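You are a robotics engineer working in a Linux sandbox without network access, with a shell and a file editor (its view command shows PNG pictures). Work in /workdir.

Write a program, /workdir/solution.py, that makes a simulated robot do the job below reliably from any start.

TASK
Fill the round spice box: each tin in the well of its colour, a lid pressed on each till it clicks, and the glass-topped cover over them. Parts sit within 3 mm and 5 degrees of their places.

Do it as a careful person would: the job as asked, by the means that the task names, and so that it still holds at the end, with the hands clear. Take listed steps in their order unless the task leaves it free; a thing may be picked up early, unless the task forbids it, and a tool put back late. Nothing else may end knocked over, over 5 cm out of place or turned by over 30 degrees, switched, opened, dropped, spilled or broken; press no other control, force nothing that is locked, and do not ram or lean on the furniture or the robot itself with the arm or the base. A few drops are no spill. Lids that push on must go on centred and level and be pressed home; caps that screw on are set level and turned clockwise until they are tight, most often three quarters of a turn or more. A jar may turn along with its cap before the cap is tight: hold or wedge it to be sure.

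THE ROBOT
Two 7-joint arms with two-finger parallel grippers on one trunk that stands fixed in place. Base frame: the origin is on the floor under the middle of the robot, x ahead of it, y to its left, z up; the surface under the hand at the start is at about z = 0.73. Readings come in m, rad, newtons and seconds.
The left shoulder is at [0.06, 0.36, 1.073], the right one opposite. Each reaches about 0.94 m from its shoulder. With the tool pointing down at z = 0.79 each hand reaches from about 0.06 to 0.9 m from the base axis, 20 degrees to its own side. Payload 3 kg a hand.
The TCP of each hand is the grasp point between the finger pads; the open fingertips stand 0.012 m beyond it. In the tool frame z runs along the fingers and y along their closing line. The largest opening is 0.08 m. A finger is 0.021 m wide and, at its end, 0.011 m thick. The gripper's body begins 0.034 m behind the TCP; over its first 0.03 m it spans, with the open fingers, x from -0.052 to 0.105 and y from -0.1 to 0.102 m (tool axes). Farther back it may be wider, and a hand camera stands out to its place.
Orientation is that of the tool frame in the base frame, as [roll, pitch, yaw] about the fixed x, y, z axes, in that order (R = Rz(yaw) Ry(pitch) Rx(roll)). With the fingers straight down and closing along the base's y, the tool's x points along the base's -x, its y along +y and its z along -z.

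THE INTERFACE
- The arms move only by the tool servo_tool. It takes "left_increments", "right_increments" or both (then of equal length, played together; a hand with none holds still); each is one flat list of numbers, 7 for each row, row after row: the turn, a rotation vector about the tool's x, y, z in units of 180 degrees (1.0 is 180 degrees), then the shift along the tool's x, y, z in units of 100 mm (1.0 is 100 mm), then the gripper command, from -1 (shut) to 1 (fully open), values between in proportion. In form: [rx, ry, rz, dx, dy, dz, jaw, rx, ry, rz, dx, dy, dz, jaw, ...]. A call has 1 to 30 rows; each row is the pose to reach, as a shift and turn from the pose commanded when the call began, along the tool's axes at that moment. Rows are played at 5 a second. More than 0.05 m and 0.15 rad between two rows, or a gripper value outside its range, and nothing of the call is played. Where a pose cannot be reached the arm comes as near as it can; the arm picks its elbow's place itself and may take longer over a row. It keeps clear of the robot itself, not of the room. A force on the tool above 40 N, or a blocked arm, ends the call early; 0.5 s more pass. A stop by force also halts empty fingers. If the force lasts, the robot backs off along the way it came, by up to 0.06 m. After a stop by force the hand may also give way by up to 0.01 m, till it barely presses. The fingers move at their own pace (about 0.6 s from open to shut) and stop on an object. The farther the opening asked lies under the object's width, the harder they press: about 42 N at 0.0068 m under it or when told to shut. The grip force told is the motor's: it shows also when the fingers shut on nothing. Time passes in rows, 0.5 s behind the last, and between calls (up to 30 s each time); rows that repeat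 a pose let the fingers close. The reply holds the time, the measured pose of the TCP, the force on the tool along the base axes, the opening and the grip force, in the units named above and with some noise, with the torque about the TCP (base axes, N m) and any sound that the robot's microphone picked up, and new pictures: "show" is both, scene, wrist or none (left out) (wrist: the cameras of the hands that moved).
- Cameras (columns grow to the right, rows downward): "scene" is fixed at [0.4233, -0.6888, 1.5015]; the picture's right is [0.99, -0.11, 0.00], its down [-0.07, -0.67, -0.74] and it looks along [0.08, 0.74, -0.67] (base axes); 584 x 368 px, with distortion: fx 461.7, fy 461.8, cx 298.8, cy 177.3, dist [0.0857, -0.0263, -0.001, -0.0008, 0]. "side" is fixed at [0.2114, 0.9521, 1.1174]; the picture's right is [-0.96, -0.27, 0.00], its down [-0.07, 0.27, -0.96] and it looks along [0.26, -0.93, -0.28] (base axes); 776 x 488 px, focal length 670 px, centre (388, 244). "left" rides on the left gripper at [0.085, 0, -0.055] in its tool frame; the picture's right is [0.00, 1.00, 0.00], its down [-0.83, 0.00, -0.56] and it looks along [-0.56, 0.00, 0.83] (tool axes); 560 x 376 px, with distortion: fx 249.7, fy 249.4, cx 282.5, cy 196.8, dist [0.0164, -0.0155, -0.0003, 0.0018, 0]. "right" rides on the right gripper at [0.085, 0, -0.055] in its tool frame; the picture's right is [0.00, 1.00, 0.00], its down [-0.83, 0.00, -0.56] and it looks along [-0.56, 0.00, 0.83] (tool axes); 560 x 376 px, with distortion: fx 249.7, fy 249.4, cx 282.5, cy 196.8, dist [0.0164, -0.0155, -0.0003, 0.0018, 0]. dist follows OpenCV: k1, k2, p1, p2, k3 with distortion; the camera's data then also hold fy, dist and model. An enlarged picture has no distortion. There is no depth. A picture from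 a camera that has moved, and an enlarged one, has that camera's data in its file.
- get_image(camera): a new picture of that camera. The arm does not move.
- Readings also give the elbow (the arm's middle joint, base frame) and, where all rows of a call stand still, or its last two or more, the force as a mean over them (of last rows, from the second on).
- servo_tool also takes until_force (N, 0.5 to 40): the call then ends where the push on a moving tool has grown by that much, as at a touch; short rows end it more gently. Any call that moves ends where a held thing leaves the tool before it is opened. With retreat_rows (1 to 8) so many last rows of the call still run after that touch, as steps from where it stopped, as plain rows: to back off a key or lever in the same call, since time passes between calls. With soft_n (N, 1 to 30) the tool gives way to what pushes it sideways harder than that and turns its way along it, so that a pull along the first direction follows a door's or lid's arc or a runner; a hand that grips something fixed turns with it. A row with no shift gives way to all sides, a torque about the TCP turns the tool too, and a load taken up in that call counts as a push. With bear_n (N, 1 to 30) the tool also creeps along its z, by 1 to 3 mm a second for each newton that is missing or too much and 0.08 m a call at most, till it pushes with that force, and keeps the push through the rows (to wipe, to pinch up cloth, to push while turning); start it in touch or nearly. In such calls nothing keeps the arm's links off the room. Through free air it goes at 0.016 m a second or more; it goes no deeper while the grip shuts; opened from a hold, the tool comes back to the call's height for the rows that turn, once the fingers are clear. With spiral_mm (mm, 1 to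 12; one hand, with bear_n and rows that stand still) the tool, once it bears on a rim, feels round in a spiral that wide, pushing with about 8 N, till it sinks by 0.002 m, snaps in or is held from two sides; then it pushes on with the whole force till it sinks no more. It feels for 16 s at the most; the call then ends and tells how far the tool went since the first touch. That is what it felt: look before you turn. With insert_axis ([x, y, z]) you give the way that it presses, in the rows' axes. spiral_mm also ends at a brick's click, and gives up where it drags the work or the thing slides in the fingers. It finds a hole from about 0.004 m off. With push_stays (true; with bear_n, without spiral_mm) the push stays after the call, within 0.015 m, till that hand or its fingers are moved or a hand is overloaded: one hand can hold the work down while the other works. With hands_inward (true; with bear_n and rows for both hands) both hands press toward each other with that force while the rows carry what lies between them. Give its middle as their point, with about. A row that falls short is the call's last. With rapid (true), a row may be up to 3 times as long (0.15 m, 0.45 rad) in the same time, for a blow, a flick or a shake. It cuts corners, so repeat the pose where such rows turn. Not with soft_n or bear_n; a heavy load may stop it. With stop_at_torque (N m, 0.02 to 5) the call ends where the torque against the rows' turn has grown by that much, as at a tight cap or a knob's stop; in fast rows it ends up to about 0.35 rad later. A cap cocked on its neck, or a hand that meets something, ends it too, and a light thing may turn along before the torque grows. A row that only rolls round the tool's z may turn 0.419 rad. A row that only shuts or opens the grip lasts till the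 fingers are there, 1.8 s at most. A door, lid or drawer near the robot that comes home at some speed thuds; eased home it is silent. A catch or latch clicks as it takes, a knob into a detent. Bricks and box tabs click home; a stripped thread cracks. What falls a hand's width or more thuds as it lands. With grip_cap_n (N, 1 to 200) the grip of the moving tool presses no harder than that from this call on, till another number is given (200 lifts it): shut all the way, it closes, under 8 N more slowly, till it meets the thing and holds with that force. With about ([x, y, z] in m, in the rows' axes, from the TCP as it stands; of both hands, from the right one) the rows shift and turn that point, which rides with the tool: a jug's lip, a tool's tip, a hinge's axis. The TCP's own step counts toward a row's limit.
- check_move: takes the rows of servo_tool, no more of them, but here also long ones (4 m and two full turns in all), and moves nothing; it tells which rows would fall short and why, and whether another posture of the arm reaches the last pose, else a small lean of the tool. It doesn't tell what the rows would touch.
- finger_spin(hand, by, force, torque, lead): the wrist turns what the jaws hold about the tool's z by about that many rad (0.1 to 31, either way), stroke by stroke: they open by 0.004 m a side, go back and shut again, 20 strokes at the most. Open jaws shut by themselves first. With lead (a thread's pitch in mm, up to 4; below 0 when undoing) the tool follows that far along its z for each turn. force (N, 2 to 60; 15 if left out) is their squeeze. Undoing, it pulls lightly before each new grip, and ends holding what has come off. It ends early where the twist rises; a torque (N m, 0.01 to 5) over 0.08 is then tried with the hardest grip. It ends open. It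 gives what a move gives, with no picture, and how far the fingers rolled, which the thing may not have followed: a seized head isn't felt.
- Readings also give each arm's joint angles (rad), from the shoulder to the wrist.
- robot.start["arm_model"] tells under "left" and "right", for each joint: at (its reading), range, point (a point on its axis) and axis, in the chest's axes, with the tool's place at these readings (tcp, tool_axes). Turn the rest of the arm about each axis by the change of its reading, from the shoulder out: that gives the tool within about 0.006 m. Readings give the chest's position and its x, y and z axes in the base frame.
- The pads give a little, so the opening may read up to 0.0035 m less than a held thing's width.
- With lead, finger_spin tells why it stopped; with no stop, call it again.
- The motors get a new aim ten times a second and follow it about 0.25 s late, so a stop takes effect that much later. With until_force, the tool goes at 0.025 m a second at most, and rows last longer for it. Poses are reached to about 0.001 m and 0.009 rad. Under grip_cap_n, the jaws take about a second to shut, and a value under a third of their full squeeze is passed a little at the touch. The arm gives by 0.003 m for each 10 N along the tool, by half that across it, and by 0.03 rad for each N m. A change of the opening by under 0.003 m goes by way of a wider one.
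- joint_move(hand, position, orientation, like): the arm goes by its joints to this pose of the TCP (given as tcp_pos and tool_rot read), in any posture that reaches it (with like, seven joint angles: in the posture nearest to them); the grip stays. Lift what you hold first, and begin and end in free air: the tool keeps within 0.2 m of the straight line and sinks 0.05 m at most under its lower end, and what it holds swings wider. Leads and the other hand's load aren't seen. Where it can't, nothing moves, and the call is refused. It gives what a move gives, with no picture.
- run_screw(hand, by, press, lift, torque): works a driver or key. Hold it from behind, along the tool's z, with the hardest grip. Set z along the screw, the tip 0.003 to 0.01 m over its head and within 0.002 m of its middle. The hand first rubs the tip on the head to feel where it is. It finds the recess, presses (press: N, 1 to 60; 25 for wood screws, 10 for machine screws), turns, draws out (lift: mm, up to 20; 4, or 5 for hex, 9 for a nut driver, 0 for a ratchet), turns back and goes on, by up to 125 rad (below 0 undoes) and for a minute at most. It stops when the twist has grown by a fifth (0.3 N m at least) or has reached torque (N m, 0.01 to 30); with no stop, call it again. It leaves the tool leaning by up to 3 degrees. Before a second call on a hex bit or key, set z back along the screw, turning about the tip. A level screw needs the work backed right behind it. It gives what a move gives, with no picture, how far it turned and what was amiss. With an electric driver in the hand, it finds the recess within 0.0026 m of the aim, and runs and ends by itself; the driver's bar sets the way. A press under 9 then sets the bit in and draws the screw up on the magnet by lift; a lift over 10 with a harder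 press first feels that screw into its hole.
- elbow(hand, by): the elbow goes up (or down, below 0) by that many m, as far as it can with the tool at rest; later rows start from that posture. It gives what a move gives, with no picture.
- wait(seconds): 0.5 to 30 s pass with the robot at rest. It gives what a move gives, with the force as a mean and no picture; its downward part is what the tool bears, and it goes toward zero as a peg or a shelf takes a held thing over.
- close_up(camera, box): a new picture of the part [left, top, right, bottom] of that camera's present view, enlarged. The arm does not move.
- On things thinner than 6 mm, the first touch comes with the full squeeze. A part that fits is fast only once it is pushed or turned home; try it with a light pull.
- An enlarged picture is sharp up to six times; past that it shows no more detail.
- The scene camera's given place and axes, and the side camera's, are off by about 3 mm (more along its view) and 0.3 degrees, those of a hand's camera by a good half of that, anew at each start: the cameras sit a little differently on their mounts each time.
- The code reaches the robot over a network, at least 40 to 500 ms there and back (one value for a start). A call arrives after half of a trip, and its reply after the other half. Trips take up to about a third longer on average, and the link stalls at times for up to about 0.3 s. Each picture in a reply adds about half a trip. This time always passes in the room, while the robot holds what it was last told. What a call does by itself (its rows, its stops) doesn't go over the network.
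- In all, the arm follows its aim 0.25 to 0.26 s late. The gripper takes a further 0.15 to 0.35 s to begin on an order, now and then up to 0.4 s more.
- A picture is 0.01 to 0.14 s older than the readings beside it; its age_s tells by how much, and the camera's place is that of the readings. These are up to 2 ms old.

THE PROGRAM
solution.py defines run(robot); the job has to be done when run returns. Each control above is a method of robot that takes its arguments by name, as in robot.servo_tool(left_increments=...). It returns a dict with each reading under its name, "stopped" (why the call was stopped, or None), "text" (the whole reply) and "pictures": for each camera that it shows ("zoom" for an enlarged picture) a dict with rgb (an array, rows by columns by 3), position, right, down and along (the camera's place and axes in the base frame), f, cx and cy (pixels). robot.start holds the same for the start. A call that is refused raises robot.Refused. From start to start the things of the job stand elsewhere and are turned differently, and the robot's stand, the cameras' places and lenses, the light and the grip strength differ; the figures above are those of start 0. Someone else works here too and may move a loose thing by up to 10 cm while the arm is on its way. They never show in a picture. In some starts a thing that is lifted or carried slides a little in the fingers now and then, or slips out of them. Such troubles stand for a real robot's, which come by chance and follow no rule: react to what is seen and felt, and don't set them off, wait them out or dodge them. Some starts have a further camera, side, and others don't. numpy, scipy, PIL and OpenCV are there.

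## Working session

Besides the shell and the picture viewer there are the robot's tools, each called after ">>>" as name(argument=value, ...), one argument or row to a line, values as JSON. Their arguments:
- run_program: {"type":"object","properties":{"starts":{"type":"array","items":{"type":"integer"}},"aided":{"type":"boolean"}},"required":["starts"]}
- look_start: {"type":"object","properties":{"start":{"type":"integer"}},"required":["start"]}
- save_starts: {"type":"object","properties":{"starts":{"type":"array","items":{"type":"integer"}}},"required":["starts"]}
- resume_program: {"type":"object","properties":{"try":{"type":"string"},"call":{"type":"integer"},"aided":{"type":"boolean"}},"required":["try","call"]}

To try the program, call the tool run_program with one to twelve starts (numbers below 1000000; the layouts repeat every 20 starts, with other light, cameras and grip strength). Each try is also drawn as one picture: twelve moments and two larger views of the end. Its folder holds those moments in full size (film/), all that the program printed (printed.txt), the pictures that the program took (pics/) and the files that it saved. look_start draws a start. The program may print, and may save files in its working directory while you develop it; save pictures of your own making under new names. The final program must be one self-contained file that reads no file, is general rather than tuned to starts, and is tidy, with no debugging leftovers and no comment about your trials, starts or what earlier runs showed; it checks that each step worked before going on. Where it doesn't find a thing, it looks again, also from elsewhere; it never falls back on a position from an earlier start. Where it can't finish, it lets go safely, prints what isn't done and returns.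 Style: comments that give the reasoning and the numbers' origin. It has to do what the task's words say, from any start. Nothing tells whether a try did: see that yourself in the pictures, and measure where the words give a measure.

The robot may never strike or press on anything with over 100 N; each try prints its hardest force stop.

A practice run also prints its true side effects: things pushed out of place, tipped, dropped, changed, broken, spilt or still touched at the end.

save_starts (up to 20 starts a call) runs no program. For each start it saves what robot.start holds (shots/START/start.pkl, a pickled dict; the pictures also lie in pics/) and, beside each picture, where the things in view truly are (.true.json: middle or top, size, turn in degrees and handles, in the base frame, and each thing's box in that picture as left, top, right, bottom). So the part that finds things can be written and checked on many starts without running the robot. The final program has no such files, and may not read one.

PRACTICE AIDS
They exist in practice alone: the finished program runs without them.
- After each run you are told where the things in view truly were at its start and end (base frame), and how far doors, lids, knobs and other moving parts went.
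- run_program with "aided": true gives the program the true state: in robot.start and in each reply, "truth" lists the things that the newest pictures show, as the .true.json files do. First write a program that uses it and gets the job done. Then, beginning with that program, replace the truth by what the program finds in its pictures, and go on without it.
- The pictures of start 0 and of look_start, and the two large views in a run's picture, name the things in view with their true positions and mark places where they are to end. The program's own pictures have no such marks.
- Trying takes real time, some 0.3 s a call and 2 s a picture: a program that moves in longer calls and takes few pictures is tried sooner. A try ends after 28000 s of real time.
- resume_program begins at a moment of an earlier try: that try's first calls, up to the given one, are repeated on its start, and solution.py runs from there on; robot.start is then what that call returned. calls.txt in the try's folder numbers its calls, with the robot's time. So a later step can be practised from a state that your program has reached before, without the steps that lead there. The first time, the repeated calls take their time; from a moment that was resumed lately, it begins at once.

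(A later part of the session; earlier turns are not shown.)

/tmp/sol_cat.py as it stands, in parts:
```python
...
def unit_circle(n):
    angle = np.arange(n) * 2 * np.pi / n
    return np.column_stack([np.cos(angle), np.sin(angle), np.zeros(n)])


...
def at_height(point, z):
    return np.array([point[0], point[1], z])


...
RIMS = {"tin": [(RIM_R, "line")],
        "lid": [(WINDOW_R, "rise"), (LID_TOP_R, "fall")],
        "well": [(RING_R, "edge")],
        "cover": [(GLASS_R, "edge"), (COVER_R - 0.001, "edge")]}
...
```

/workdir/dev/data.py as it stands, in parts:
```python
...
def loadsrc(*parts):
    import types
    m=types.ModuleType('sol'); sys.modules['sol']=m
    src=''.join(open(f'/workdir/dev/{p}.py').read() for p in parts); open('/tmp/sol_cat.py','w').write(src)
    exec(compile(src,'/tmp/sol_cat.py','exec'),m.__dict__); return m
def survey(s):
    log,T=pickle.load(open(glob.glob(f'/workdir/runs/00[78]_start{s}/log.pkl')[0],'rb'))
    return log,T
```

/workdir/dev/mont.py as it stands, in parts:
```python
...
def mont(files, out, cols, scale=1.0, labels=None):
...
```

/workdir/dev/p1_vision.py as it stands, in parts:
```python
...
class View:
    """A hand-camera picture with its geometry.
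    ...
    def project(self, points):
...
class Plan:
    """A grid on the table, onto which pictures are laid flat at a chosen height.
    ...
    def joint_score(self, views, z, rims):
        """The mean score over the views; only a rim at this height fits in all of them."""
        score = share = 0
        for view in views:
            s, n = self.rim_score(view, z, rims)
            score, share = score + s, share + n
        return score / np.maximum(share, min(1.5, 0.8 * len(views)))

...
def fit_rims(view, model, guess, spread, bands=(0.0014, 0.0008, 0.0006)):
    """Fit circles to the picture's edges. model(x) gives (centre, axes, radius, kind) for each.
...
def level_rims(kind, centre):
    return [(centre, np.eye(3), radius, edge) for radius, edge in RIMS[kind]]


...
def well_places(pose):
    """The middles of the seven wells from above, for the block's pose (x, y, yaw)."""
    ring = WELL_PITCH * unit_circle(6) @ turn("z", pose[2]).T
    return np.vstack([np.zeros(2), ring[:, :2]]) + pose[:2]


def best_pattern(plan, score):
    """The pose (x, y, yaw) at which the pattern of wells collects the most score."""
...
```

```bash
cd /workdir; ls; ls dev; cat dev/p0_head.py
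```

```text
dev
pics
runs
shots
solution.py
start0
base0.py
data.py
m0.png
m1.png
mont.py
p0_head.py
p1_vision.py
t1.py
t2.py
t3.py
t4.py
t5.py
truth.py
vis0.py
"""Fill the round spice box: tins into their wells, a lid on each, the cover on top.

The hand cameras do all the seeing. A survey from above maps the parts and the
instruction card; the painted rings of the block then serve to calibrate both
cameras. Each part is measured again just before it is gripped, and once more in
the fingers, together with its place, just before it is set down. Whenever a look
or a touch disagrees with the map, the table is surveyed anew.

Lengths are in metres, angles in radians, and "height" is above the table top.
"""
import itertools
from dataclasses import dataclass, field

import cv2
import numpy as np
from scipy import ndimage
from scipy.optimize import least_squares, linear_sum_assignment
from scipy.spatial.transform import Rotation

# Sizes of the parts, measured in calibrated hand-camera pictures and by touch.
TABLE_Z = 0.73            # as given; the calibration refines it
BLOCK_R, BLOCK_H = 0.106, 0.030
STEP_H = 0.022            # the shoulder of the block on which the cover rests
WELL_PITCH, WELL_FLOOR = 0.0683, 0.012
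RING_R = 0.0275           # outer edge of the painted ring round a well
TIN_R, TIN_H = 0.023, 0.044
RIM_R = 0.0216            # middle of the tin's 1 mm wide steel rim
LID_R, LID_H = 0.0255, 0.012
WINDOW_R, LID_TOP_R = 0.017, 0.0248     # edges of the lid's flat steel ring
TIN_SEATED_H = WELL_FLOOR + TIN_H
LID_SEATED_H = 0.060
COVER_R, COVER_H, GLASS_R = 0.106, 0.046, 0.090
KNOB_R, KNOB_H = 0.014, 0.076
CARD_WIDTH, CARD_H, CARD_LEAN = 0.42, 0.265, np.radians(30)
WALL_BEHIND_CARD = 0.19   # from the card's foot to the table's far edge

UP = np.array([0.0, 0.0, 1.0])
# The hand camera in the tool frame: its place, and its right, down, along axes.
CAMERA_AT = np.array([0.085, 0.0, -0.055])
CAMERA_AXES = np.array([[0, 1, 0], [-0.8277, 0, -0.5612], [-0.5612, 0, 0.8277]]).T


def unit_circle(n):
    angle = np.arange(n) * 2 * np.pi / n
    return np.column_stack([np.cos(angle), np.sin(angle), np.zeros(n)])


def turn(axis, angle):
    return Rotation.from_euler(axis, angle).as_matrix()


def at_height(point, z):
    return np.array([point[0], point[1], z])


def apart(a, b):
    """Distance as seen from above."""
    return float(np.hypot(a[0] - b[0], a[1] - b[1]))


def corners(low, high):
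    return np.array(list(itertools.product(*zip(low, high))))


def finger_boxes(opening):
    """Both fingers in the tool frame: a slim tip, and a thicker part above it."""
    y = opening / 2
    return [((-0.0105, side * y, z0), (0.0105, side * (y + thick), z1))
            for side in (-1, 1)
            for z0, z1, thick in ((-0.009, 0.012, 0.012), (-0.036, -0.009, 0.026))]
```

```bash
cd /workdir/dev; cat p1_vision.py
```

```text
# ------------------------------------------------------------------ pictures

class View:
    """A hand-camera picture with its geometry.

    mount is the correction to the camera's given pose: a shift and a rotation
    vector in the camera's own axes.
    """

    def __init__(self, picture, mount, opening):
        self.rgb = picture["rgb"].astype(np.float32)
        self.focal = np.array([picture["f"], picture.get("fy", picture["f"])])
        self.centre = np.array([picture["cx"], picture["cy"]]) - 0.5
        self.dist = picture.get("dist", np.zeros(5))
        self.given_at = np.array(picture["position"])
        self.given_axes = Rotation.from_matrix(np.column_stack(
            [picture["right"], picture["down"], picture["along"]])).as_matrix()
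        self.set_mount(mount)
        self.clear = np.zeros(self.rgb.shape[:2], np.uint8)
        self.clear[3:-3, 3:-3] = 1
        # The fingers are masked out, with 1.5 mm to spare for the mount's error.
        for low, high in finger_boxes(opening):
            box = corners(np.minimum(low, high) - 0.0015, np.maximum(low, high) + 0.0015)
            self.hide(self.given_at + (box - CAMERA_AT) @ CAMERA_AXES @ self.given_axes.T)

    def set_mount(self, mount):
        self.at = self.given_at + self.given_axes @ mount[:3]
        self.axes = self.given_axes @ Rotation.from_rotvec(mount[3:]).as_matrix()

    def project(self, points):
        q = (points - self.at) @ self.axes
        depth = np.maximum(q[..., 2], 1e-3)
        x, y = q[..., 0] / depth, q[..., 1] / depth
        k1, k2, p1, p2, k3 = self.dist
        r2 = np.minimum(x * x + y * y, 3.0)     # the lens model only holds in view
        gain = 1 + r2 * (k1 + r2 * (k2 + r2 * k3))
        bent = np.stack([x * gain + 2 * p1 * x * y + p2 * (r2 + 2 * x * x),
                         y * gain + p1 * (r2 + 2 * y * y) + 2 * p2 * x * y], axis=-1)
        return bent * self.focal + self.centre

    def hide(self, points):
        """Mask what lies behind the convex body with these corners."""
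        points = points[(points - self.at) @ self.axes[:, 2] > 0.005]
        if len(points) > 2:
            pixels = np.clip(self.project(points), -2e4, 2e4).astype(np.int32)
            cv2.fillConvexPoly(self.clear, cv2.convexHull(pixels), 0)

    @staticmethod
    def lookup(image, pixels, mode=cv2.INTER_LINEAR):
        grid = pixels.astype(np.float32).reshape(-1, pixels.shape[-2], 2)
        values = cv2.remap(image, grid, None, mode)
        return values.reshape(pixels.shape[:-1] + image.shape[2:])

    def colours(self, points):
        return self.lookup(self.rgb, self.project(points))

    def sees(self, points):
        return self.lookup(self.clear, self.project(points), cv2.INTER_NEAREST) > 0


class Plan:
    """A grid on the table, onto which pictures are laid flat at a chosen height.

    A level rim of known size is a circle of known size there, in every view.
    """

    def __init__(self, low, high, cell):
        self.cell = cell
        self.xy = np.stack(np.meshgrid(np.arange(low[0], high[0], cell),
                                       np.arange(low[1], high[1], cell), indexing="ij"), axis=-1)

    def flatten(self, view, z):
        """The picture's log colours on the grid, and where they are valid."""
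        pixels = view.project(np.dstack([self.xy, np.full(self.xy.shape[:2], z)]))
        valid = cv2.erode(view.lookup(view.clear, pixels, cv2.INTER_NEAREST), np.ones((5, 5)))
        # Logarithms make an edge in shadow count as much as one in the light.
        return np.log(view.lookup(view.rgb, pixels) + 12), valid.astype(np.float32)

    def round_sum(self, radius, layers, order):
        """For every cell, the mean over the circle round it of a field's radial part.

        order 0 is a plain value, 1 a vector and 2 a direction in doubled angles.
        """
        n = int(radius / self.cell) + 2
        i, j = np.mgrid[-n:n + 1, -n:n + 1]
        ring = np.maximum(0, 1 - abs(np.hypot(i, j) - radius / self.cell))
        angle = order * np.arctan2(j, i)
        return sum(cv2.filter2D(layer, -1, np.float32(ring * wave / ring.sum()),
                                borderType=cv2.BORDER_CONSTANT)
                   for layer, wave in zip(layers, (np.cos(angle), np.sin(angle))))

    def rim_score(self, view, z, rims):
        """How well the rims fit round each cell (1 at best), and the share in view."""
        image, valid = self.flatten(view, z)
        image = cv2.GaussianBlur(image, (0, 0), 0.7)
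        di, dj = np.gradient(image, axis=(0, 1))
        score = share = 0
        for radius, kind in rims:
            # Each field is scaled to length one where it is well above the grain
            # (2 to 3 % a cell), so that one bright glint can't pass for a rim.
            if kind == "edge":
                a, b = (di * di - dj * dj).sum(2), 2 * (di * dj).sum(2)
                length, order = (di * di + dj * dj).sum(2) + 0.05 ** 2, 2
            elif kind == "line":
                dii, dij = np.gradient(di[..., 2])
                djj = np.gradient(dj[..., 2], axis=1)
                a, b = (djj - dii) * (dii + djj < 0), -2 * dij * (dii + djj < 0)
                length, order = np.sqrt(a * a + b * b + 0.02 ** 2), 2
            else:
                sign = 1 if kind == "rise" else -1
                a, b = sign * di[..., 2], sign * dj[..., 2]
                length, order = np.sqrt(a * a + b * b + 0.03 ** 2), 1
            score += self.round_sum(radius, [a * valid / length, b * valid / length], order)
            share += self.round_sum(radius, [valid], 0)
        return score / len(rims), share / len(rims)

    def joint_score(self, views, z, rims):
        """The mean score over the views; only a rim at this height fits in all of them."""
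        score = share = 0
        for view in views:
            s, n = self.rim_score(view, z, rims)
            score, share = score + s, share + n
        return score / np.maximum(share, min(1.5, 0.8 * len(views)))

    def peaks(self, score, least):
        top = (score == ndimage.maximum_filter(score, int(0.03 / self.cell))) & (score > least)
        order = np.argsort(-score[top])
        return list(zip(score[top][order], self.xy[top][order]))

    def value(self, score, points):
        index = np.moveaxis((points[..., :2] - self.xy[0, 0]) / self.cell, -1, 0)
        return ndimage.map_coordinates(score, index, order=1)


# How each part's top shows. Steel is the only bright thing in the blue channel:
# going outward, blue makes a thin "line", or it "rise"s or "fall"s. An "edge" is a
# step in any colour.
RIMS = {"tin": [(RIM_R, "line")],
        "lid": [(WINDOW_R, "rise"), (LID_TOP_R, "fall")],
        "well": [(RING_R, "edge")],
        "cover": [(GLASS_R, "edge"), (COVER_R - 0.001, "edge")]}


# ------------------------------------------------------------ exact measuring

def robust_fit(residuals, guess, spread, noise):
    """Least squares that shrugs off outliers; spread is how well each guess is known."""
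    def cost(x):
        r = residuals(guess + x * spread) / noise
        return np.concatenate([np.sign(r) * np.sqrt(np.log1p(r * r)), x])
    return guess + least_squares(cost, np.zeros(len(guess)), max_nfev=40).x * spread


def rim_response(view, points, outward, kind, offsets, blur):
    """The strength of a rim of this kind at these offsets outward from the points."""
    image = np.log(view.colours(points[:, None] + outward[:, None] * offsets[:, None]) + 12)
    step = offsets[1] - offsets[0]
    sigma, order = blur / step, 2 if kind == "line" else 1
    slope = ndimage.gaussian_filter1d(image - image[:, :1], sigma, axis=1, order=order,
                                      mode="nearest") * sigma ** order
    if kind == "edge":
        return np.linalg.norm(slope, axis=2)
    return slope[..., 2] if kind == "rise" else -slope[..., 2]


def fit_rims(view, model, guess, spread, bands=(0.0014, 0.0008, 0.0006)):
    """Fit circles to the picture's edges. model(x) gives (centre, axes, radius, kind) for each.

    Returns x, the share of the rims in view that fits, and the rims' share in view.
    """
    circle, offsets = unit_circle(72), np.arange(-30, 31) * 1e-4
    x, spread = np.array(guess, float), np.array(spread, float)

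    def rim_points(x):
        return np.vstack([centre + radius * circle @ axes.T for centre, axes, radius, _ in model(x)])

    for band in bands:
        planes, found, seen = [], [], []
        for centre, axes, radius, kind in model(x):
            outward = circle @ axes.T
            points = centre + radius * outward
            response = rim_response(view, points, outward, kind, offsets, 0.0004)
            best = np.argmax(response * (abs(offsets) <= band), axis=1).clip(1, len(offsets) - 2)
            before, peak, after = (response[np.arange(len(best)), best + k] for k in (-1, 0, 1))
            # A parabola through the peak places the edge between two samples.
            between = 0.5 * (before - after) / np.minimum(before - 2 * peak + after, -1e-9)
            edge = points + outward * (offsets[best] + between.clip(-1, 1) * 1e-4)[:, None]
            # The true rim touches the plane through the camera and the edge's tangent.
            normal = np.cross(edge - view.at, np.cross(axes[:, 2], outward))
            planes.append(normal / np.linalg.norm(normal, axis=1, keepdims=True))
            seen.append(view.sees(points))
            found.append(seen[-1] & (peak > 0.012) & (peak >= before) & (peak >= after))
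        planes, found, seen = np.vstack(planes), np.concatenate(found), np.concatenate(seen)
        if found.sum() < 12:
            return x, 0.0, seen.mean()

        def misses(x):
            return ((rim_points(x) - view.at) * planes).sum(1)[found]
        x = robust_fit(misses, x, spread, 0.00015)
    return x, (abs(misses(x)) < 0.00025).sum() / seen.sum(), seen.mean()


def level_rims(kind, centre):
    return [(centre, np.eye(3), radius, edge) for radius, edge in RIMS[kind]]


def measure(view, kind, near, reach):
    """The middle of a level top of this kind within reach of near, or None."""
    border = reach + RIMS[kind][-1][0] + 0.005
    plan = Plan(near[:2] - border, near[:2] + border, 0.0008)
    score = plan.joint_score([view], near[2], RIMS[kind])
    score[np.linalg.norm(plan.xy - near[:2], axis=2) > reach] = 0
    for _, xy in plan.peaks(score, 0.3)[:1]:
        xy, fits, seen = fit_rims(view, lambda x: level_rims(kind, at_height(x, near[2])),
                                  xy, [0.002, 0.002])
        if fits > 0.5 and seen > 0.4:
            return at_height(xy, near[2])
    return None


def well_places(pose):
    """The middles of the seven wells from above, for the block's pose (x, y, yaw)."""
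    ring = WELL_PITCH * unit_circle(6) @ turn("z", pose[2]).T
    return np.vstack([np.zeros(2), ring[:, :2]]) + pose[:2]


def best_pattern(plan, score):
    """The pose (x, y, yaw) at which the pattern of wells collects the most score."""
    best = (-np.inf, None)
    for yaw in np.radians(np.arange(0, 60, 1.0)):
        total = sum(cv2.warpAffine(score, np.float32([[1, 0, -dj], [0, 1, -di]]), score.shape[::-1])
                    for di, dj in well_places(np.array([0, 0, yaw])) / plan.cell) / 7
        cell = np.unravel_index(total.argmax(), total.shape)
        if total[cell] > best[0]:
            best = (total[cell], np.append(plan.xy[cell], yaw))
    return best


def ring_sightings(view, pose, z):
    """Where this view shows the seven painted rings: rays in the camera's axes."""
    plan = Plan(pose[:2] - 0.115, pose[:2] + 0.115, 0.0008)
    _, seen_pose = best_pattern(plan, plan.joint_score([view], z, RIMS["well"]))
    seen_pose[2] = pose[2] + (seen_pose[2] - pose[2] + np.pi / 6) % (np.pi / 3) - np.pi / 6
    sightings = []
    for k, place in enumerate(well_places(seen_pose)):
        xy, fits, seen = fit_rims(view, lambda x: level_rims("well", at_height(x, z)),
                                  place, [0.002, 0.002])
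        if fits > 0.5 and seen > 0.7:
            ray = (at_height(xy, z) - view.at) @ view.axes
            sightings.append((view, k, ray / np.linalg.norm(ray)))
    return sightings


def solve_mount(sightings, pose, table_z):
    """The mount correction and table height with which all sightings of the rings agree.

    Returns these, the block's pose, and the typical miss that is left.
    """
    def misses(x):
        wells = np.column_stack([well_places(x[6:9]), np.full(7, x[9] + BLOCK_H)])
        out = []
        for view, k, ray in sightings:
            view.set_mount(x[:6])
            out.append(np.cross((wells[k] - view.at) @ view.axes, ray))
        return np.concatenate(out)
    # A hand camera is off by about 2 mm and 0.2 degrees, says the robot's data.
    spread = np.array([0.002] * 3 + [0.0035] * 3 + [0.01, 0.01, 0.1, 0.002])
    x = np.concatenate([np.zeros(6), pose, [table_z]])
    for noise in (0.001, 0.0001):
        x = robust_fit(misses, x, spread, noise)
    return x[:6], x[9], x[6:9], np.median(abs(misses(x)))
```

```bash
cd /workdir/dev; cat data.py; cat t4.py; cat t5.py; cat base0.py; cat mont.py; cat truth.py; cat ../solution.py
```

```text
import sys,glob,pickle,numpy as np,cv2,time
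sys.path.insert(0,'/workdir/dev')
from mont import mont
def loadsrc(*parts):
    import types
    m=types.ModuleType('sol'); sys.modules['sol']=m
    src=''.join(open(f'/workdir/dev/{p}.py').read() for p in parts); open('/tmp/sol_cat.py','w').write(src)
    exec(compile(src,'/tmp/sol_cat.py','exec'),m.__dict__); return m
def survey(s):
    log,T=pickle.load(open(glob.glob(f'/workdir/runs/00[78]_start{s}/log.pkl')[0],'rb'))
    return log,T
from data import *
S=loadsrc('p0_head','p1_vision')
for s in range(21,41):
    log,T=survey(s); t0=time.time()
    V=[S.View(l[4],np.zeros(6),0.08) for l in log if l[0][0]=='s']
    P=S.Plan((0.2,-0.52),(1.0,0.48),0.0015)
    out=f'{s} '
    for kind,h,key in (('tin',0.044,' tin'),('lid',0.012,'window'),('cover',0.046,'cover')):
        sc=P.joint_score(V,0.73+h,S.RIMS[kind]); pk=P.peaks(sc,0.1)
        tr=np.array([t['centre'][:2] for t in T if key in t['name']])
        good=[(v,np.linalg.norm(tr-p,axis=1).min()) for v,p in pk if np.linalg.norm(tr-p,axis=1).min()<0.008]
        bad=[(v,p) for v,p in pk if np.linalg.norm(tr-p,axis=1).min()>=0.008] or [(0,np.zeros(2))]
        out+=f'| {kind} {len(good)} min {min(good)[0]:.2f} err {max(g[1] for g in good)*1000:.1f} false {bad[0][0]:.2f} '
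    print(out,round(time.time()-t0,1))
    if s==28: mont([np.uint8(v.rgb[...,::-1]*(0.5+0.5*v.clear[...,None])) for v in V[:2]],'/workdir/dev/m0.png',2)
from data import *
S=loadsrc('p0_head','p1_vision')
out={}
for s in range(21,41):
    log,T=survey(s); t0=time.time()
    V=[S.View(l[4],np.zeros(6),0.08) for l in log if l[0]=='s1']
    P=S.Plan((0.2,-0.3),(0.75,0.3),0.0015)
    sc,pose=S.best_pattern(P,P.joint_score(V,0.76,S.RIMS['well']))
    B=np.array(T[0]['centre']); line=f'{s} sc {sc:.2f} {((pose[:2]-B[:2])*1000).round(1)}'
    for h in ('left','right'):
        V=[S.View(l[4],np.zeros(6),0.08) for l in log if l[0]=='calib' and l[1]==h]
        si=sum([S.ring_sightings(v,pose,0.76) for v in V],[])
        m,z,p,miss=S.solve_mount(si,pose,0.73); out[s,h]=(m,z,p,si)
        line+=f' | n{len(si)} {(m[:3]*1000).round(1)} {np.degrees(m[3:]).round(2)} z{(z-0.73)*1000:.2f} d{((p[:2]-B[:2])*1000).round(1)} miss {miss*1000:.3f}'
    print(line)
pickle.dump({k:v[:3] for k,v in out.items()},open('mounts.pkl','wb'))
import numpy as np, cv2, pickle
from scipy.spatial.transform import Rotation as Rot
DOWN = np.diag([-1., 1., -1.])
def ori(yaw=0., lean=0.):
    # lean > 0: the fingers point forward (away from the camera)
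    return Rot.from_euler('z', yaw).as_matrix() @ Rot.from_euler('y', -lean).as_matrix() @ DOWN
class Arm:
    def __init__(s, robot, name):
        s.robot, s.name = robot, name
        s.read(robot.start); s.cp, s.cR = s.p.copy(), s.R.copy(); s.jaw = s.width
    def read(s, r):
        n = s.name; s.r = r
        s.p = np.array(r[n+'_tcp_pos']); s.R = Rot.from_euler('xyz', r[n+'_tool_rot']).as_matrix()
        s.width = r[n+'_gripper_width']; s.force = np.array(r[n+'_contact_force'])
    def rows(s, p, R, step, jaw, hold=0):
        d = s.cR.T @ (p - s.cp); rv = Rot.from_matrix(s.cR.T @ R).as_rotvec()
        n = int(max(1, np.ceil(np.linalg.norm(d)/step), np.ceil(np.linalg.norm(rv)/0.14)))
        g = float(np.clip(jaw/0.04-1, -1, 1))
        return [[*(rv*t/np.pi), *(d*t*10), g] for t in list(np.arange(1, n+1)/n)+[1]*hold]
    def go(s, p=None, R=None, step=0.04, jaw=None, hold=0, **kw):
        p = s.cp if p is None else np.array(p, float); R = s.cR if R is None else R
        if jaw is not None: s.jaw = jaw
        rows = s.rows(p, R, step, s.jaw, hold)
        r = s.robot.servo_tool(**{s.name+'_increments': [float(x) for row in rows for x in row]}, **kw)
        s.read(r)
        if r['stopped']: print('  stopped:', r['stopped']); s.cp, s.cR = s.p.copy(), s.R.copy()
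        else: s.cp, s.cR = p.copy(), R.copy()
        return r
    def check(s, p, R):
        d = s.cR.T @ (p - s.cp); rv = Rot.from_matrix(s.cR.T @ R).as_rotvec()
        return s.robot.check_move(**{s.name+'_increments': [*map(float,rv/np.pi), *map(float,d*10), 1.]})
    def brief(s):
        n=s.name
        return ' | '.join(l.replace(n+'_','') for l in s.r['text'].split('\n') if 'joints allow' not in l and not l.startswith(('chest','stopped','left' if n=='right' else 'right', n+'_joint', n+'_elbow')))
def project(pic, P):
    q = (np.atleast_2d(P) - pic['position']) @ np.array([pic['right'], pic['down'], pic['along']]).T
    x, y = q[:,0]/q[:,2], q[:,1]/q[:,2]
    if 'dist' in pic:
        k1,k2,p1,p2,k3 = pic['dist']; r2 = x*x+y*y; k = 1+r2*(k1+r2*(k2+r2*k3))
        x, y = x*k+2*p1*x*y+p2*(r2+2*x*x), y*k+p1*(r2+2*y*y)+2*p2*x*y
    return np.c_[pic['f']*x+pic['cx'], pic.get('fy',pic['f'])*y+pic['cy']]
def zoom(robot, cam, pic, c, rad):
    pts = np.array(c)+rad*np.array([[np.cos(a),np.sin(a),0] for a in np.linspace(0,6.28,24)])
    uv = project(pic, pts); h,w = pic['rgb'].shape[:2]
    box = [int(max(0,uv[:,0].min())), int(max(0,uv[:,1].min())), int(min(w,uv[:,0].max())), int(min(h,uv[:,1].max()))]
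    return robot.close_up(camera=cam, box=box)['pictures']['zoom']
def fine(A, p, R=None, **kw):
    p=np.array(p,float); R = A.cR if R is None else R
    A.go(p+[0,0,0.002], R, hold=2, **kw)
    e=(p-A.p)*[1,1,0]
    A.go(p+e, hold=2)
    print('   fine',(e*1000).round(1),((p-A.p)*1000).round(1))
def tr(r,name):
    return [(t['centre'],t['tilt']) for t in r['truth'] if t['name'].startswith(name)]
import cv2, numpy as np, sys
def mont(files, out, cols, scale=1.0, labels=None):
    ims=[cv2.imread(f) if isinstance(f,str) else f for f in files]
    ims=[cv2.resize(i,None,fx=scale,fy=scale,interpolation=cv2.INTER_AREA if scale<1 else cv2.INTER_CUBIC) for i in ims]
    h=max(i.shape[0] for i in ims); w=max(i.shape[1] for i in ims)
    rows=(len(ims)+cols-1)//cols
    M=np.zeros((rows*h,cols*w,3),np.uint8)
    for k,i in enumerate(ims):
        r,c=divmod(k,cols); M[r*h:r*h+i.shape[0],c*w:c*w+i.shape[1]]=i
        if labels: cv2.putText(M,str(labels[k]),(c*w+4,r*h+16),0,0.55,(0,255,255),1,cv2.LINE_AA)
    cv2.imwrite(out,M)
import json,glob,numpy as np
def truth(i):
    T={}; lids={}
    for f in glob.glob(f'/workdir/shots/{i%20}/pics/*.true.json'):
        for t in json.load(open(f))['things']:
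            if t['name']=='window lid': lids[tuple(t['centre'])]=t
            else: T[t['name']]=t
    return T,list(lids.values())
import numpy as np, cv2, pickle
from scipy.spatial.transform import Rotation as Rot
DOWN = np.diag([-1., 1., -1.])
def ori(yaw=0., lean=0.):
    # lean > 0: the fingers point forward (away from the camera)
    return Rot.from_euler('z', yaw).as_matrix() @ Rot.from_euler('y', -lean).as_matrix() @ DOWN
class Arm:
    def __init__(s, robot, name):
        s.robot, s.name = robot, name
        s.read(robot.start); s.cp, s.cR = s.p.copy(), s.R.copy(); s.jaw = s.width
    def read(s, r):
        n = s.name; s.r = r
        s.p = np.array(r[n+'_tcp_pos']); s.R = Rot.from_euler('xyz', r[n+'_tool_rot']).as_matrix()
        s.width = r[n+'_gripper_width']; s.force = np.array(r[n+'_contact_force'])
    def rows(s, p, R, step, jaw, hold=0):
        d = s.cR.T @ (p - s.cp); rv = Rot.from_matrix(s.cR.T @ R).as_rotvec()
        n = int(max(1, np.ceil(np.linalg.norm(d)/step), np.ceil(np.linalg.norm(rv)/0.14)))
        g = float(np.clip(jaw/0.04-1, -1, 1))
        return [[*(rv*t/np.pi), *(d*t*10), g] for t in list(np.arange(1, n+1)/n)+[1]*hold]
    def go(s, p=None, R=None, step=0.04, jaw=None, hold=0, **kw):
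        p = s.cp if p is None else np.array(p, float); R = s.cR if R is None else R
        if jaw is not None: s.jaw = jaw
        rows = s.rows(p, R, step, s.jaw, hold)
        r = s.robot.servo_tool(**{s.name+'_increments': [float(x) for row in rows for x in row]}, **kw)
        s.read(r)
        if r['stopped']: print('  stopped:', r['stopped']); s.cp, s.cR = s.p.copy(), s.R.copy()
        else: s.cp, s.cR = p.copy(), R.copy()
        return r
    def check(s, p, R):
        d = s.cR.T @ (p - s.cp); rv = Rot.from_matrix(s.cR.T @ R).as_rotvec()
        return s.robot.check_move(**{s.name+'_increments': [*map(float,rv/np.pi), *map(float,d*10), 1.]})
    def brief(s):
        n=s.name
        return ' | '.join(l.replace(n+'_','') for l in s.r['text'].split('\n') if 'joints allow' not in l and not l.startswith(('chest','stopped','left' if n=='right' else 'right', n+'_joint', n+'_elbow')))
def project(pic, P):
    q = (np.atleast_2d(P) - pic['position']) @ np.array([pic['right'], pic['down'], pic['along']]).T
    x, y = q[:,0]/q[:,2], q[:,1]/q[:,2]
    if 'dist' in pic:
        k1,k2,p1,p2,k3 = pic['dist']; r2 = x*x+y*y; k = 1+r2*(k1+r2*(k2+r2*k3))
        x, y = x*k+2*p1*x*y+p2*(r2+2*x*x), y*k+p1*(r2+2*y*y)+2*p2*x*y
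    return np.c_[pic['f']*x+pic['cx'], pic.get('fy',pic['f'])*y+pic['cy']]
def zoom(robot, cam, pic, c, rad):
    pts = np.array(c)+rad*np.array([[np.cos(a),np.sin(a),0] for a in np.linspace(0,6.28,24)])
    uv = project(pic, pts); h,w = pic['rgb'].shape[:2]
    box = [int(max(0,uv[:,0].min())), int(max(0,uv[:,1].min())), int(min(w,uv[:,0].max())), int(min(h,uv[:,1].max()))]
    return robot.close_up(camera=cam, box=box)['pictures']['zoom']
def fine(A, p, R=None, **kw):
    p=np.array(p,float); R = A.cR if R is None else R
    A.go(p+[0,0,0.002], R, hold=2, **kw)
    e=(p-A.p)*[1,1,0]
    A.go(p+e, hold=2)
    print('   fine',(e*1000).round(1),((p-A.p)*1000).round(1))
def tr(r,name):
    return [(t['centre'],t['tilt']) for t in r['truth'] if t['name'].startswith(name)]
def run(robot):
    L, R = Arm(robot,'left'), Arm(robot,'right')
    T = {t['name']: t for t in robot.start['truth']}
    B = np.array(T['round spice block']['centre']); B[2]=0.76
    log=[]
    def shot(A, tag):
        p = robot.get_image(camera=A.name)['pictures'][A.name]; log.append((tag, A.name, A.p, A.R, p)); return p
    def calib(A,sg):
        for yaw,lean,h,dx in ((0,-0.45,0.22,0),(-1.2,-0.1,0.15,0),(1.2,-0.1,0.15,0)):
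            Ro = ori(yaw,lean); along = Ro@[-0.5612,0,0.8277]
            cam = B - along*h/-along[2]
            A.go(cam - Ro@[0.085,0,-0.055], Ro, hold=2)
            p=dict(robot.start['pictures'][A.name]); C=A.R@np.array([[0,1,0],[-0.8277,0,-0.5612],[-0.5612,0,0.8277]]).T
            p.update(position=A.p+A.R@[0.085,0,-0.055],right=C[:,0],down=C[:,1],along=C[:,2])
            z = zoom(robot,A.name,p,B,0.105); log.append(('calib',A.name,A.p,A.R,z))
    L.go([0.42,0.25,1.03], ori(0,-0.3), hold=1,jaw=0.08); R.go([0.42,-0.25,1.03], ori(0,-0.3),hold=1,jaw=0.08)
    shot(L,'s1'); shot(R,'s1')
    L.go([B[0]+0.17,B[1]+0.27,1.03], ori(0,-0.3), hold=1); R.go([B[0]+0.17,B[1]-0.3,1.03], ori(0,-0.3),hold=1)
    shot(L,'s2'); shot(R,'s2')
    R.go([0.35,-0.45,1.03], ori(0,0))
    L.go([B[0]+0.12,B[1]+0.06,1.03], ori(0,-0.3), hold=1); shot(L,'s3')
    calib(L,1); L.go(L.cp+[0,0,0.08]); L.go([0.35,0.45,1.03], ori(0,0))
    R.go([B[0]+0.12,B[1]-0.1,1.03], ori(0,-0.3), hold=1); shot(R,'s3')
    calib(R,-1)
    pickle.dump((log,robot.start['truth']), open('log.pkl','wb'))
```

```bash
cd /workdir/dev; cat > t5b.py <<'E'
from data import *
S=loadsrc('p0_head','p1_vision')
ims=[];labs=[]
for s in range(21,41):
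    log,T=survey(s)
    V=[S.View(l[4],np.zeros(6),0.08) for l in log if l[0]=='s1']
    P=S.Plan((0.2,-0.3),(0.75,0.3),0.0015)
    sc,pose=S.best_pattern(P,P.joint_score(V,0.76,S.RIMS['well']))
    line=f'{s}'
    for h in ('left','right'):
        V=[S.View(l[4],np.zeros(6),0.08) for l in log if l[0]=='calib' and l[1]==h]
        for v in V:
            z=0.76
            plan = S.Plan(pose[:2] - 0.115, pose[:2] + 0.115, 0.0008)
            sc, sp = S.best_pattern(plan, plan.joint_score([v], z, S.RIMS["well"]))
            fs=[S.fit_rims(v, lambda x: S.level_rims("well", S.at_height(x, z)),pl, [0.002, 0.002]) for pl in S.well_places(sp)]
            line+=f' | {sc:.2f} {((sp[:2]-pose[:2])*1000).round(0)} f{np.mean([f[1] for f in fs]):.2f} s{np.mean([f[2] for f in fs]):.2f}'
            if s==21:
                im=np.uint8(v.rgb[...,::-1]*(0.5+0.5*v.clear[...,None])).copy()
                for f in fs:
                    for u in v.project(S.at_height(f[0],z)+S.RING_R*S.unit_circle(36)): cv2.circle(im,(int(u[0]+.5),int(u[1]+.5)),1,(0,255,0),-1)
                ims.append(im)
    print(line)
mont(ims,'m0.png',3,0.8)
E
python3 t5b.py
```

```text
21 | 0.84 [-1. -1.] f0.43 s1.00 | 0.80 [0. 1.] f0.46 s1.00 | 0.78 [ 0. -2.] f0.42 s1.00 | 0.87 [ 0. -1.] f0.60 s1.00 | 0.88 [-1.  1.] f0.60 s1.00 | 0.88 [ 2. -1.] f0.64 s1.00
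22 | 0.80 [-1. -1.] f0.40 s1.00 | 0.80 [-3. -1.] f0.40 s1.00 | 0.77 [0. 1.] f0.41 s1.00 | 0.89 [1. 0.] f0.81 s1.00 | 0.90 [-1. -1.] f0.87 s1.00 | 0.88 [1. 2.] f0.78 s1.00
23 | 0.84 [-1.  0.] f0.42 s1.00 | 0.80 [0. 0.] f0.45 s1.00 | 0.80 [-1.  0.] f0.43 s1.00 | 0.87 [-1.  1.] f0.66 s1.00 | 0.83 [-1.  1.] f0.65 s0.99 | 0.85 [-3.  0.] f0.67 s1.00
24 | 0.82 [-1. -1.] f0.43 s1.00 | 0.77 [-1.  0.] f0.38 s1.00 | 0.75 [-1. -2.] f0.40 s1.00 | 0.92 [-1. -1.] f0.88 s1.00 | 0.93 [-1. -1.] f0.87 s1.00 | 0.92 [-1. -1.] f0.82 s1.00
25 | 0.91 [0. 3.] f0.84 s1.00 | 0.92 [1. 2.] f0.91 s1.00 | 0.92 [-1.  3.] f0.91 s1.00 | 0.79 [2. 1.] f0.40 s1.00 | 0.73 [1. 2.] f0.39 s1.00 | 0.74 [2. 1.] f0.40 s1.00
26 | 0.71 [-1. -3.] f0.37 s1.00 | 0.64 [-1. -1.] f0.33 s1.00 | 0.61 [ 3. -5.] f0.31 s1.00 | 0.82 [0. 0.] f0.44 s1.00 | 0.80 [2. 0.] f0.40 s1.00 | 0.80 [-1. -1.] f0.44 s1.00
27 | 0.83 [ 0. -2.] f0.44 s1.00 | 0.78 [ 0. -1.] f0.41 s1.00 | 0.79 [ 2. -1.] f0.46 s1.00 | 0.92 [ 0. -1.] f0.90 s1.00 | 0.92 [-1.  0.] f0.83 s1.00 | 0.92 [ 2. -1.] f0.81 s1.00
28 | 0.92 [ 1. -2.] f0.90 s1.00 | 0.92 [ 2. -2.] f0.88 s1.00 | 0.92 [ 1. -3.] f0.87 s1.00 | 0.83 [1. 0.] f0.54 s1.00 | 0.79 [ 2. -2.] f0.43 s1.00 | 0.81 [-1. -1.] f0.46 s1.00
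29 | 0.91 [-1.  0.] f0.85 s1.00 | 0.90 [0. 3.] f0.80 s1.00 | 0.90 [ 0. -2.] f0.76 s1.00 | 0.90 [ 1. -1.] f0.59 s1.00 | 0.89 [ 0. -1.] f0.62 s1.00 | 0.89 [1. 0.] f0.66 s1.00
30 | 0.78 [-1. -1.] f0.41 s1.00 | 0.78 [-1. -2.] f0.44 s1.00 | 0.77 [-2.  0.] f0.42 s1.00 | 0.86 [-2. -3.] f0.49 s1.00 | 0.86 [-3. -3.] f0.53 s1.00 | 0.86 [-1. -1.] f0.63 s1.00
31 | 0.83 [-1.  2.] f0.43 s1.00 | 0.78 [0. 3.] f0.42 s1.00 | 0.75 [-1.  1.] f0.42 s1.00 | 0.86 [-2.  0.] f0.46 s1.00 | 0.79 [-2.  3.] f0.42 s1.00 | 0.78 [-1. -1.] f0.42 s1.00
32 | 0.90 [-1.  3.] f0.88 s1.00 | 0.90 [-2.  4.] f0.84 s1.00 | 0.90 [-1.  3.] f0.82 s1.00 | 0.85 [2. 2.] f0.52 s1.00 | 0.87 [0. 0.] f0.74 s1.00 | 0.88 [0. 5.] f0.71 s1.00
33 | 0.90 [3. 1.] f0.69 s1.00 | 0.86 [0. 1.] f0.55 s1.00 | 0.85 [2. 3.] f0.62 s1.00 | 0.84 [0. 0.] f0.42 s1.00 | 0.80 [-1.  1.] f0.40 s1.00 | 0.82 [2. 1.] f0.43 s1.00
34 | 0.82 [-2.  2.] f0.53 s1.00 | 0.82 [-1.  3.] f0.47 s1.00 | 0.80 [-2.  1.] f0.48 s1.00 | 0.89 [-1.  2.] f0.81 s1.00 | 0.87 [0. 2.] f0.81 s1.00 | 0.89 [-1.  1.] f0.62 s1.00
35 | 0.86 [-2.  3.] f0.64 s1.00 | 0.86 [-2.  3.] f0.53 s1.00 | 0.84 [-2.  3.] f0.57 s1.00 | 0.68 [-1.  4.] f0.34 s1.00 | 0.67 [-2.  3.] f0.37 s1.00 | 0.68 [-2.  6.] f0.39 s1.00
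36 | 0.91 [2. 1.] f0.88 s1.00 | 0.92 [3. 2.] f0.71 s1.00 | 0.91 [ 2. -1.] f0.89 s1.00 | 0.90 [1. 0.] f0.73 s1.00 | 0.90 [2. 1.] f0.77 s1.00 | 0.90 [ 1. -1.] f0.71 s1.00
37 | 0.79 [-1. -1.] f0.51 s1.00 | 0.82 [1. 0.] f0.52 s1.00 | 0.79 [-1. -4.] f0.50 s1.00 | 0.89 [ 3. -1.] f0.82 s1.00 | 0.85 [ 2. -2.] f0.59 s1.00 | 0.85 [2. 0.] f0.64 s1.00
38 | 0.85 [-2.  1.] f0.61 s1.00 | 0.84 [-1.  1.] f0.53 s1.00 | 0.82 [-2. -1.] f0.50 s1.00 | 0.85 [ 0. -1.] f0.46 s1.00 | 0.85 [-1. -3.] f0.52 s1.00 | 0.86 [-1.  0.] f0.55 s1.00
39 | 0.65 [-1. -2.] f0.33 s1.00 | 0.60 [ 0. -2.] f0.35 s1.00 | 0.57 [ 1. -2.] f0.33 s1.00 | 0.86 [-1. -1.] f0.52 s1.00 | 0.86 [ 0. -1.] f0.53 s1.00 | 0.84 [-1. -1.] f0.52 s1.00
40 | 0.87 [-1.  3.] f0.69 s1.00 | 0.89 [-1.  3.] f0.63 s1.00 | 0.89 [-2.  3.] f0.71 s1.00 | 0.80 [0. 1.] f0.43 s1.00 | 0.77 [-1.  1.] f0.42 s1.00 | 0.76 [2. 2.] f0.44 s1.00
```

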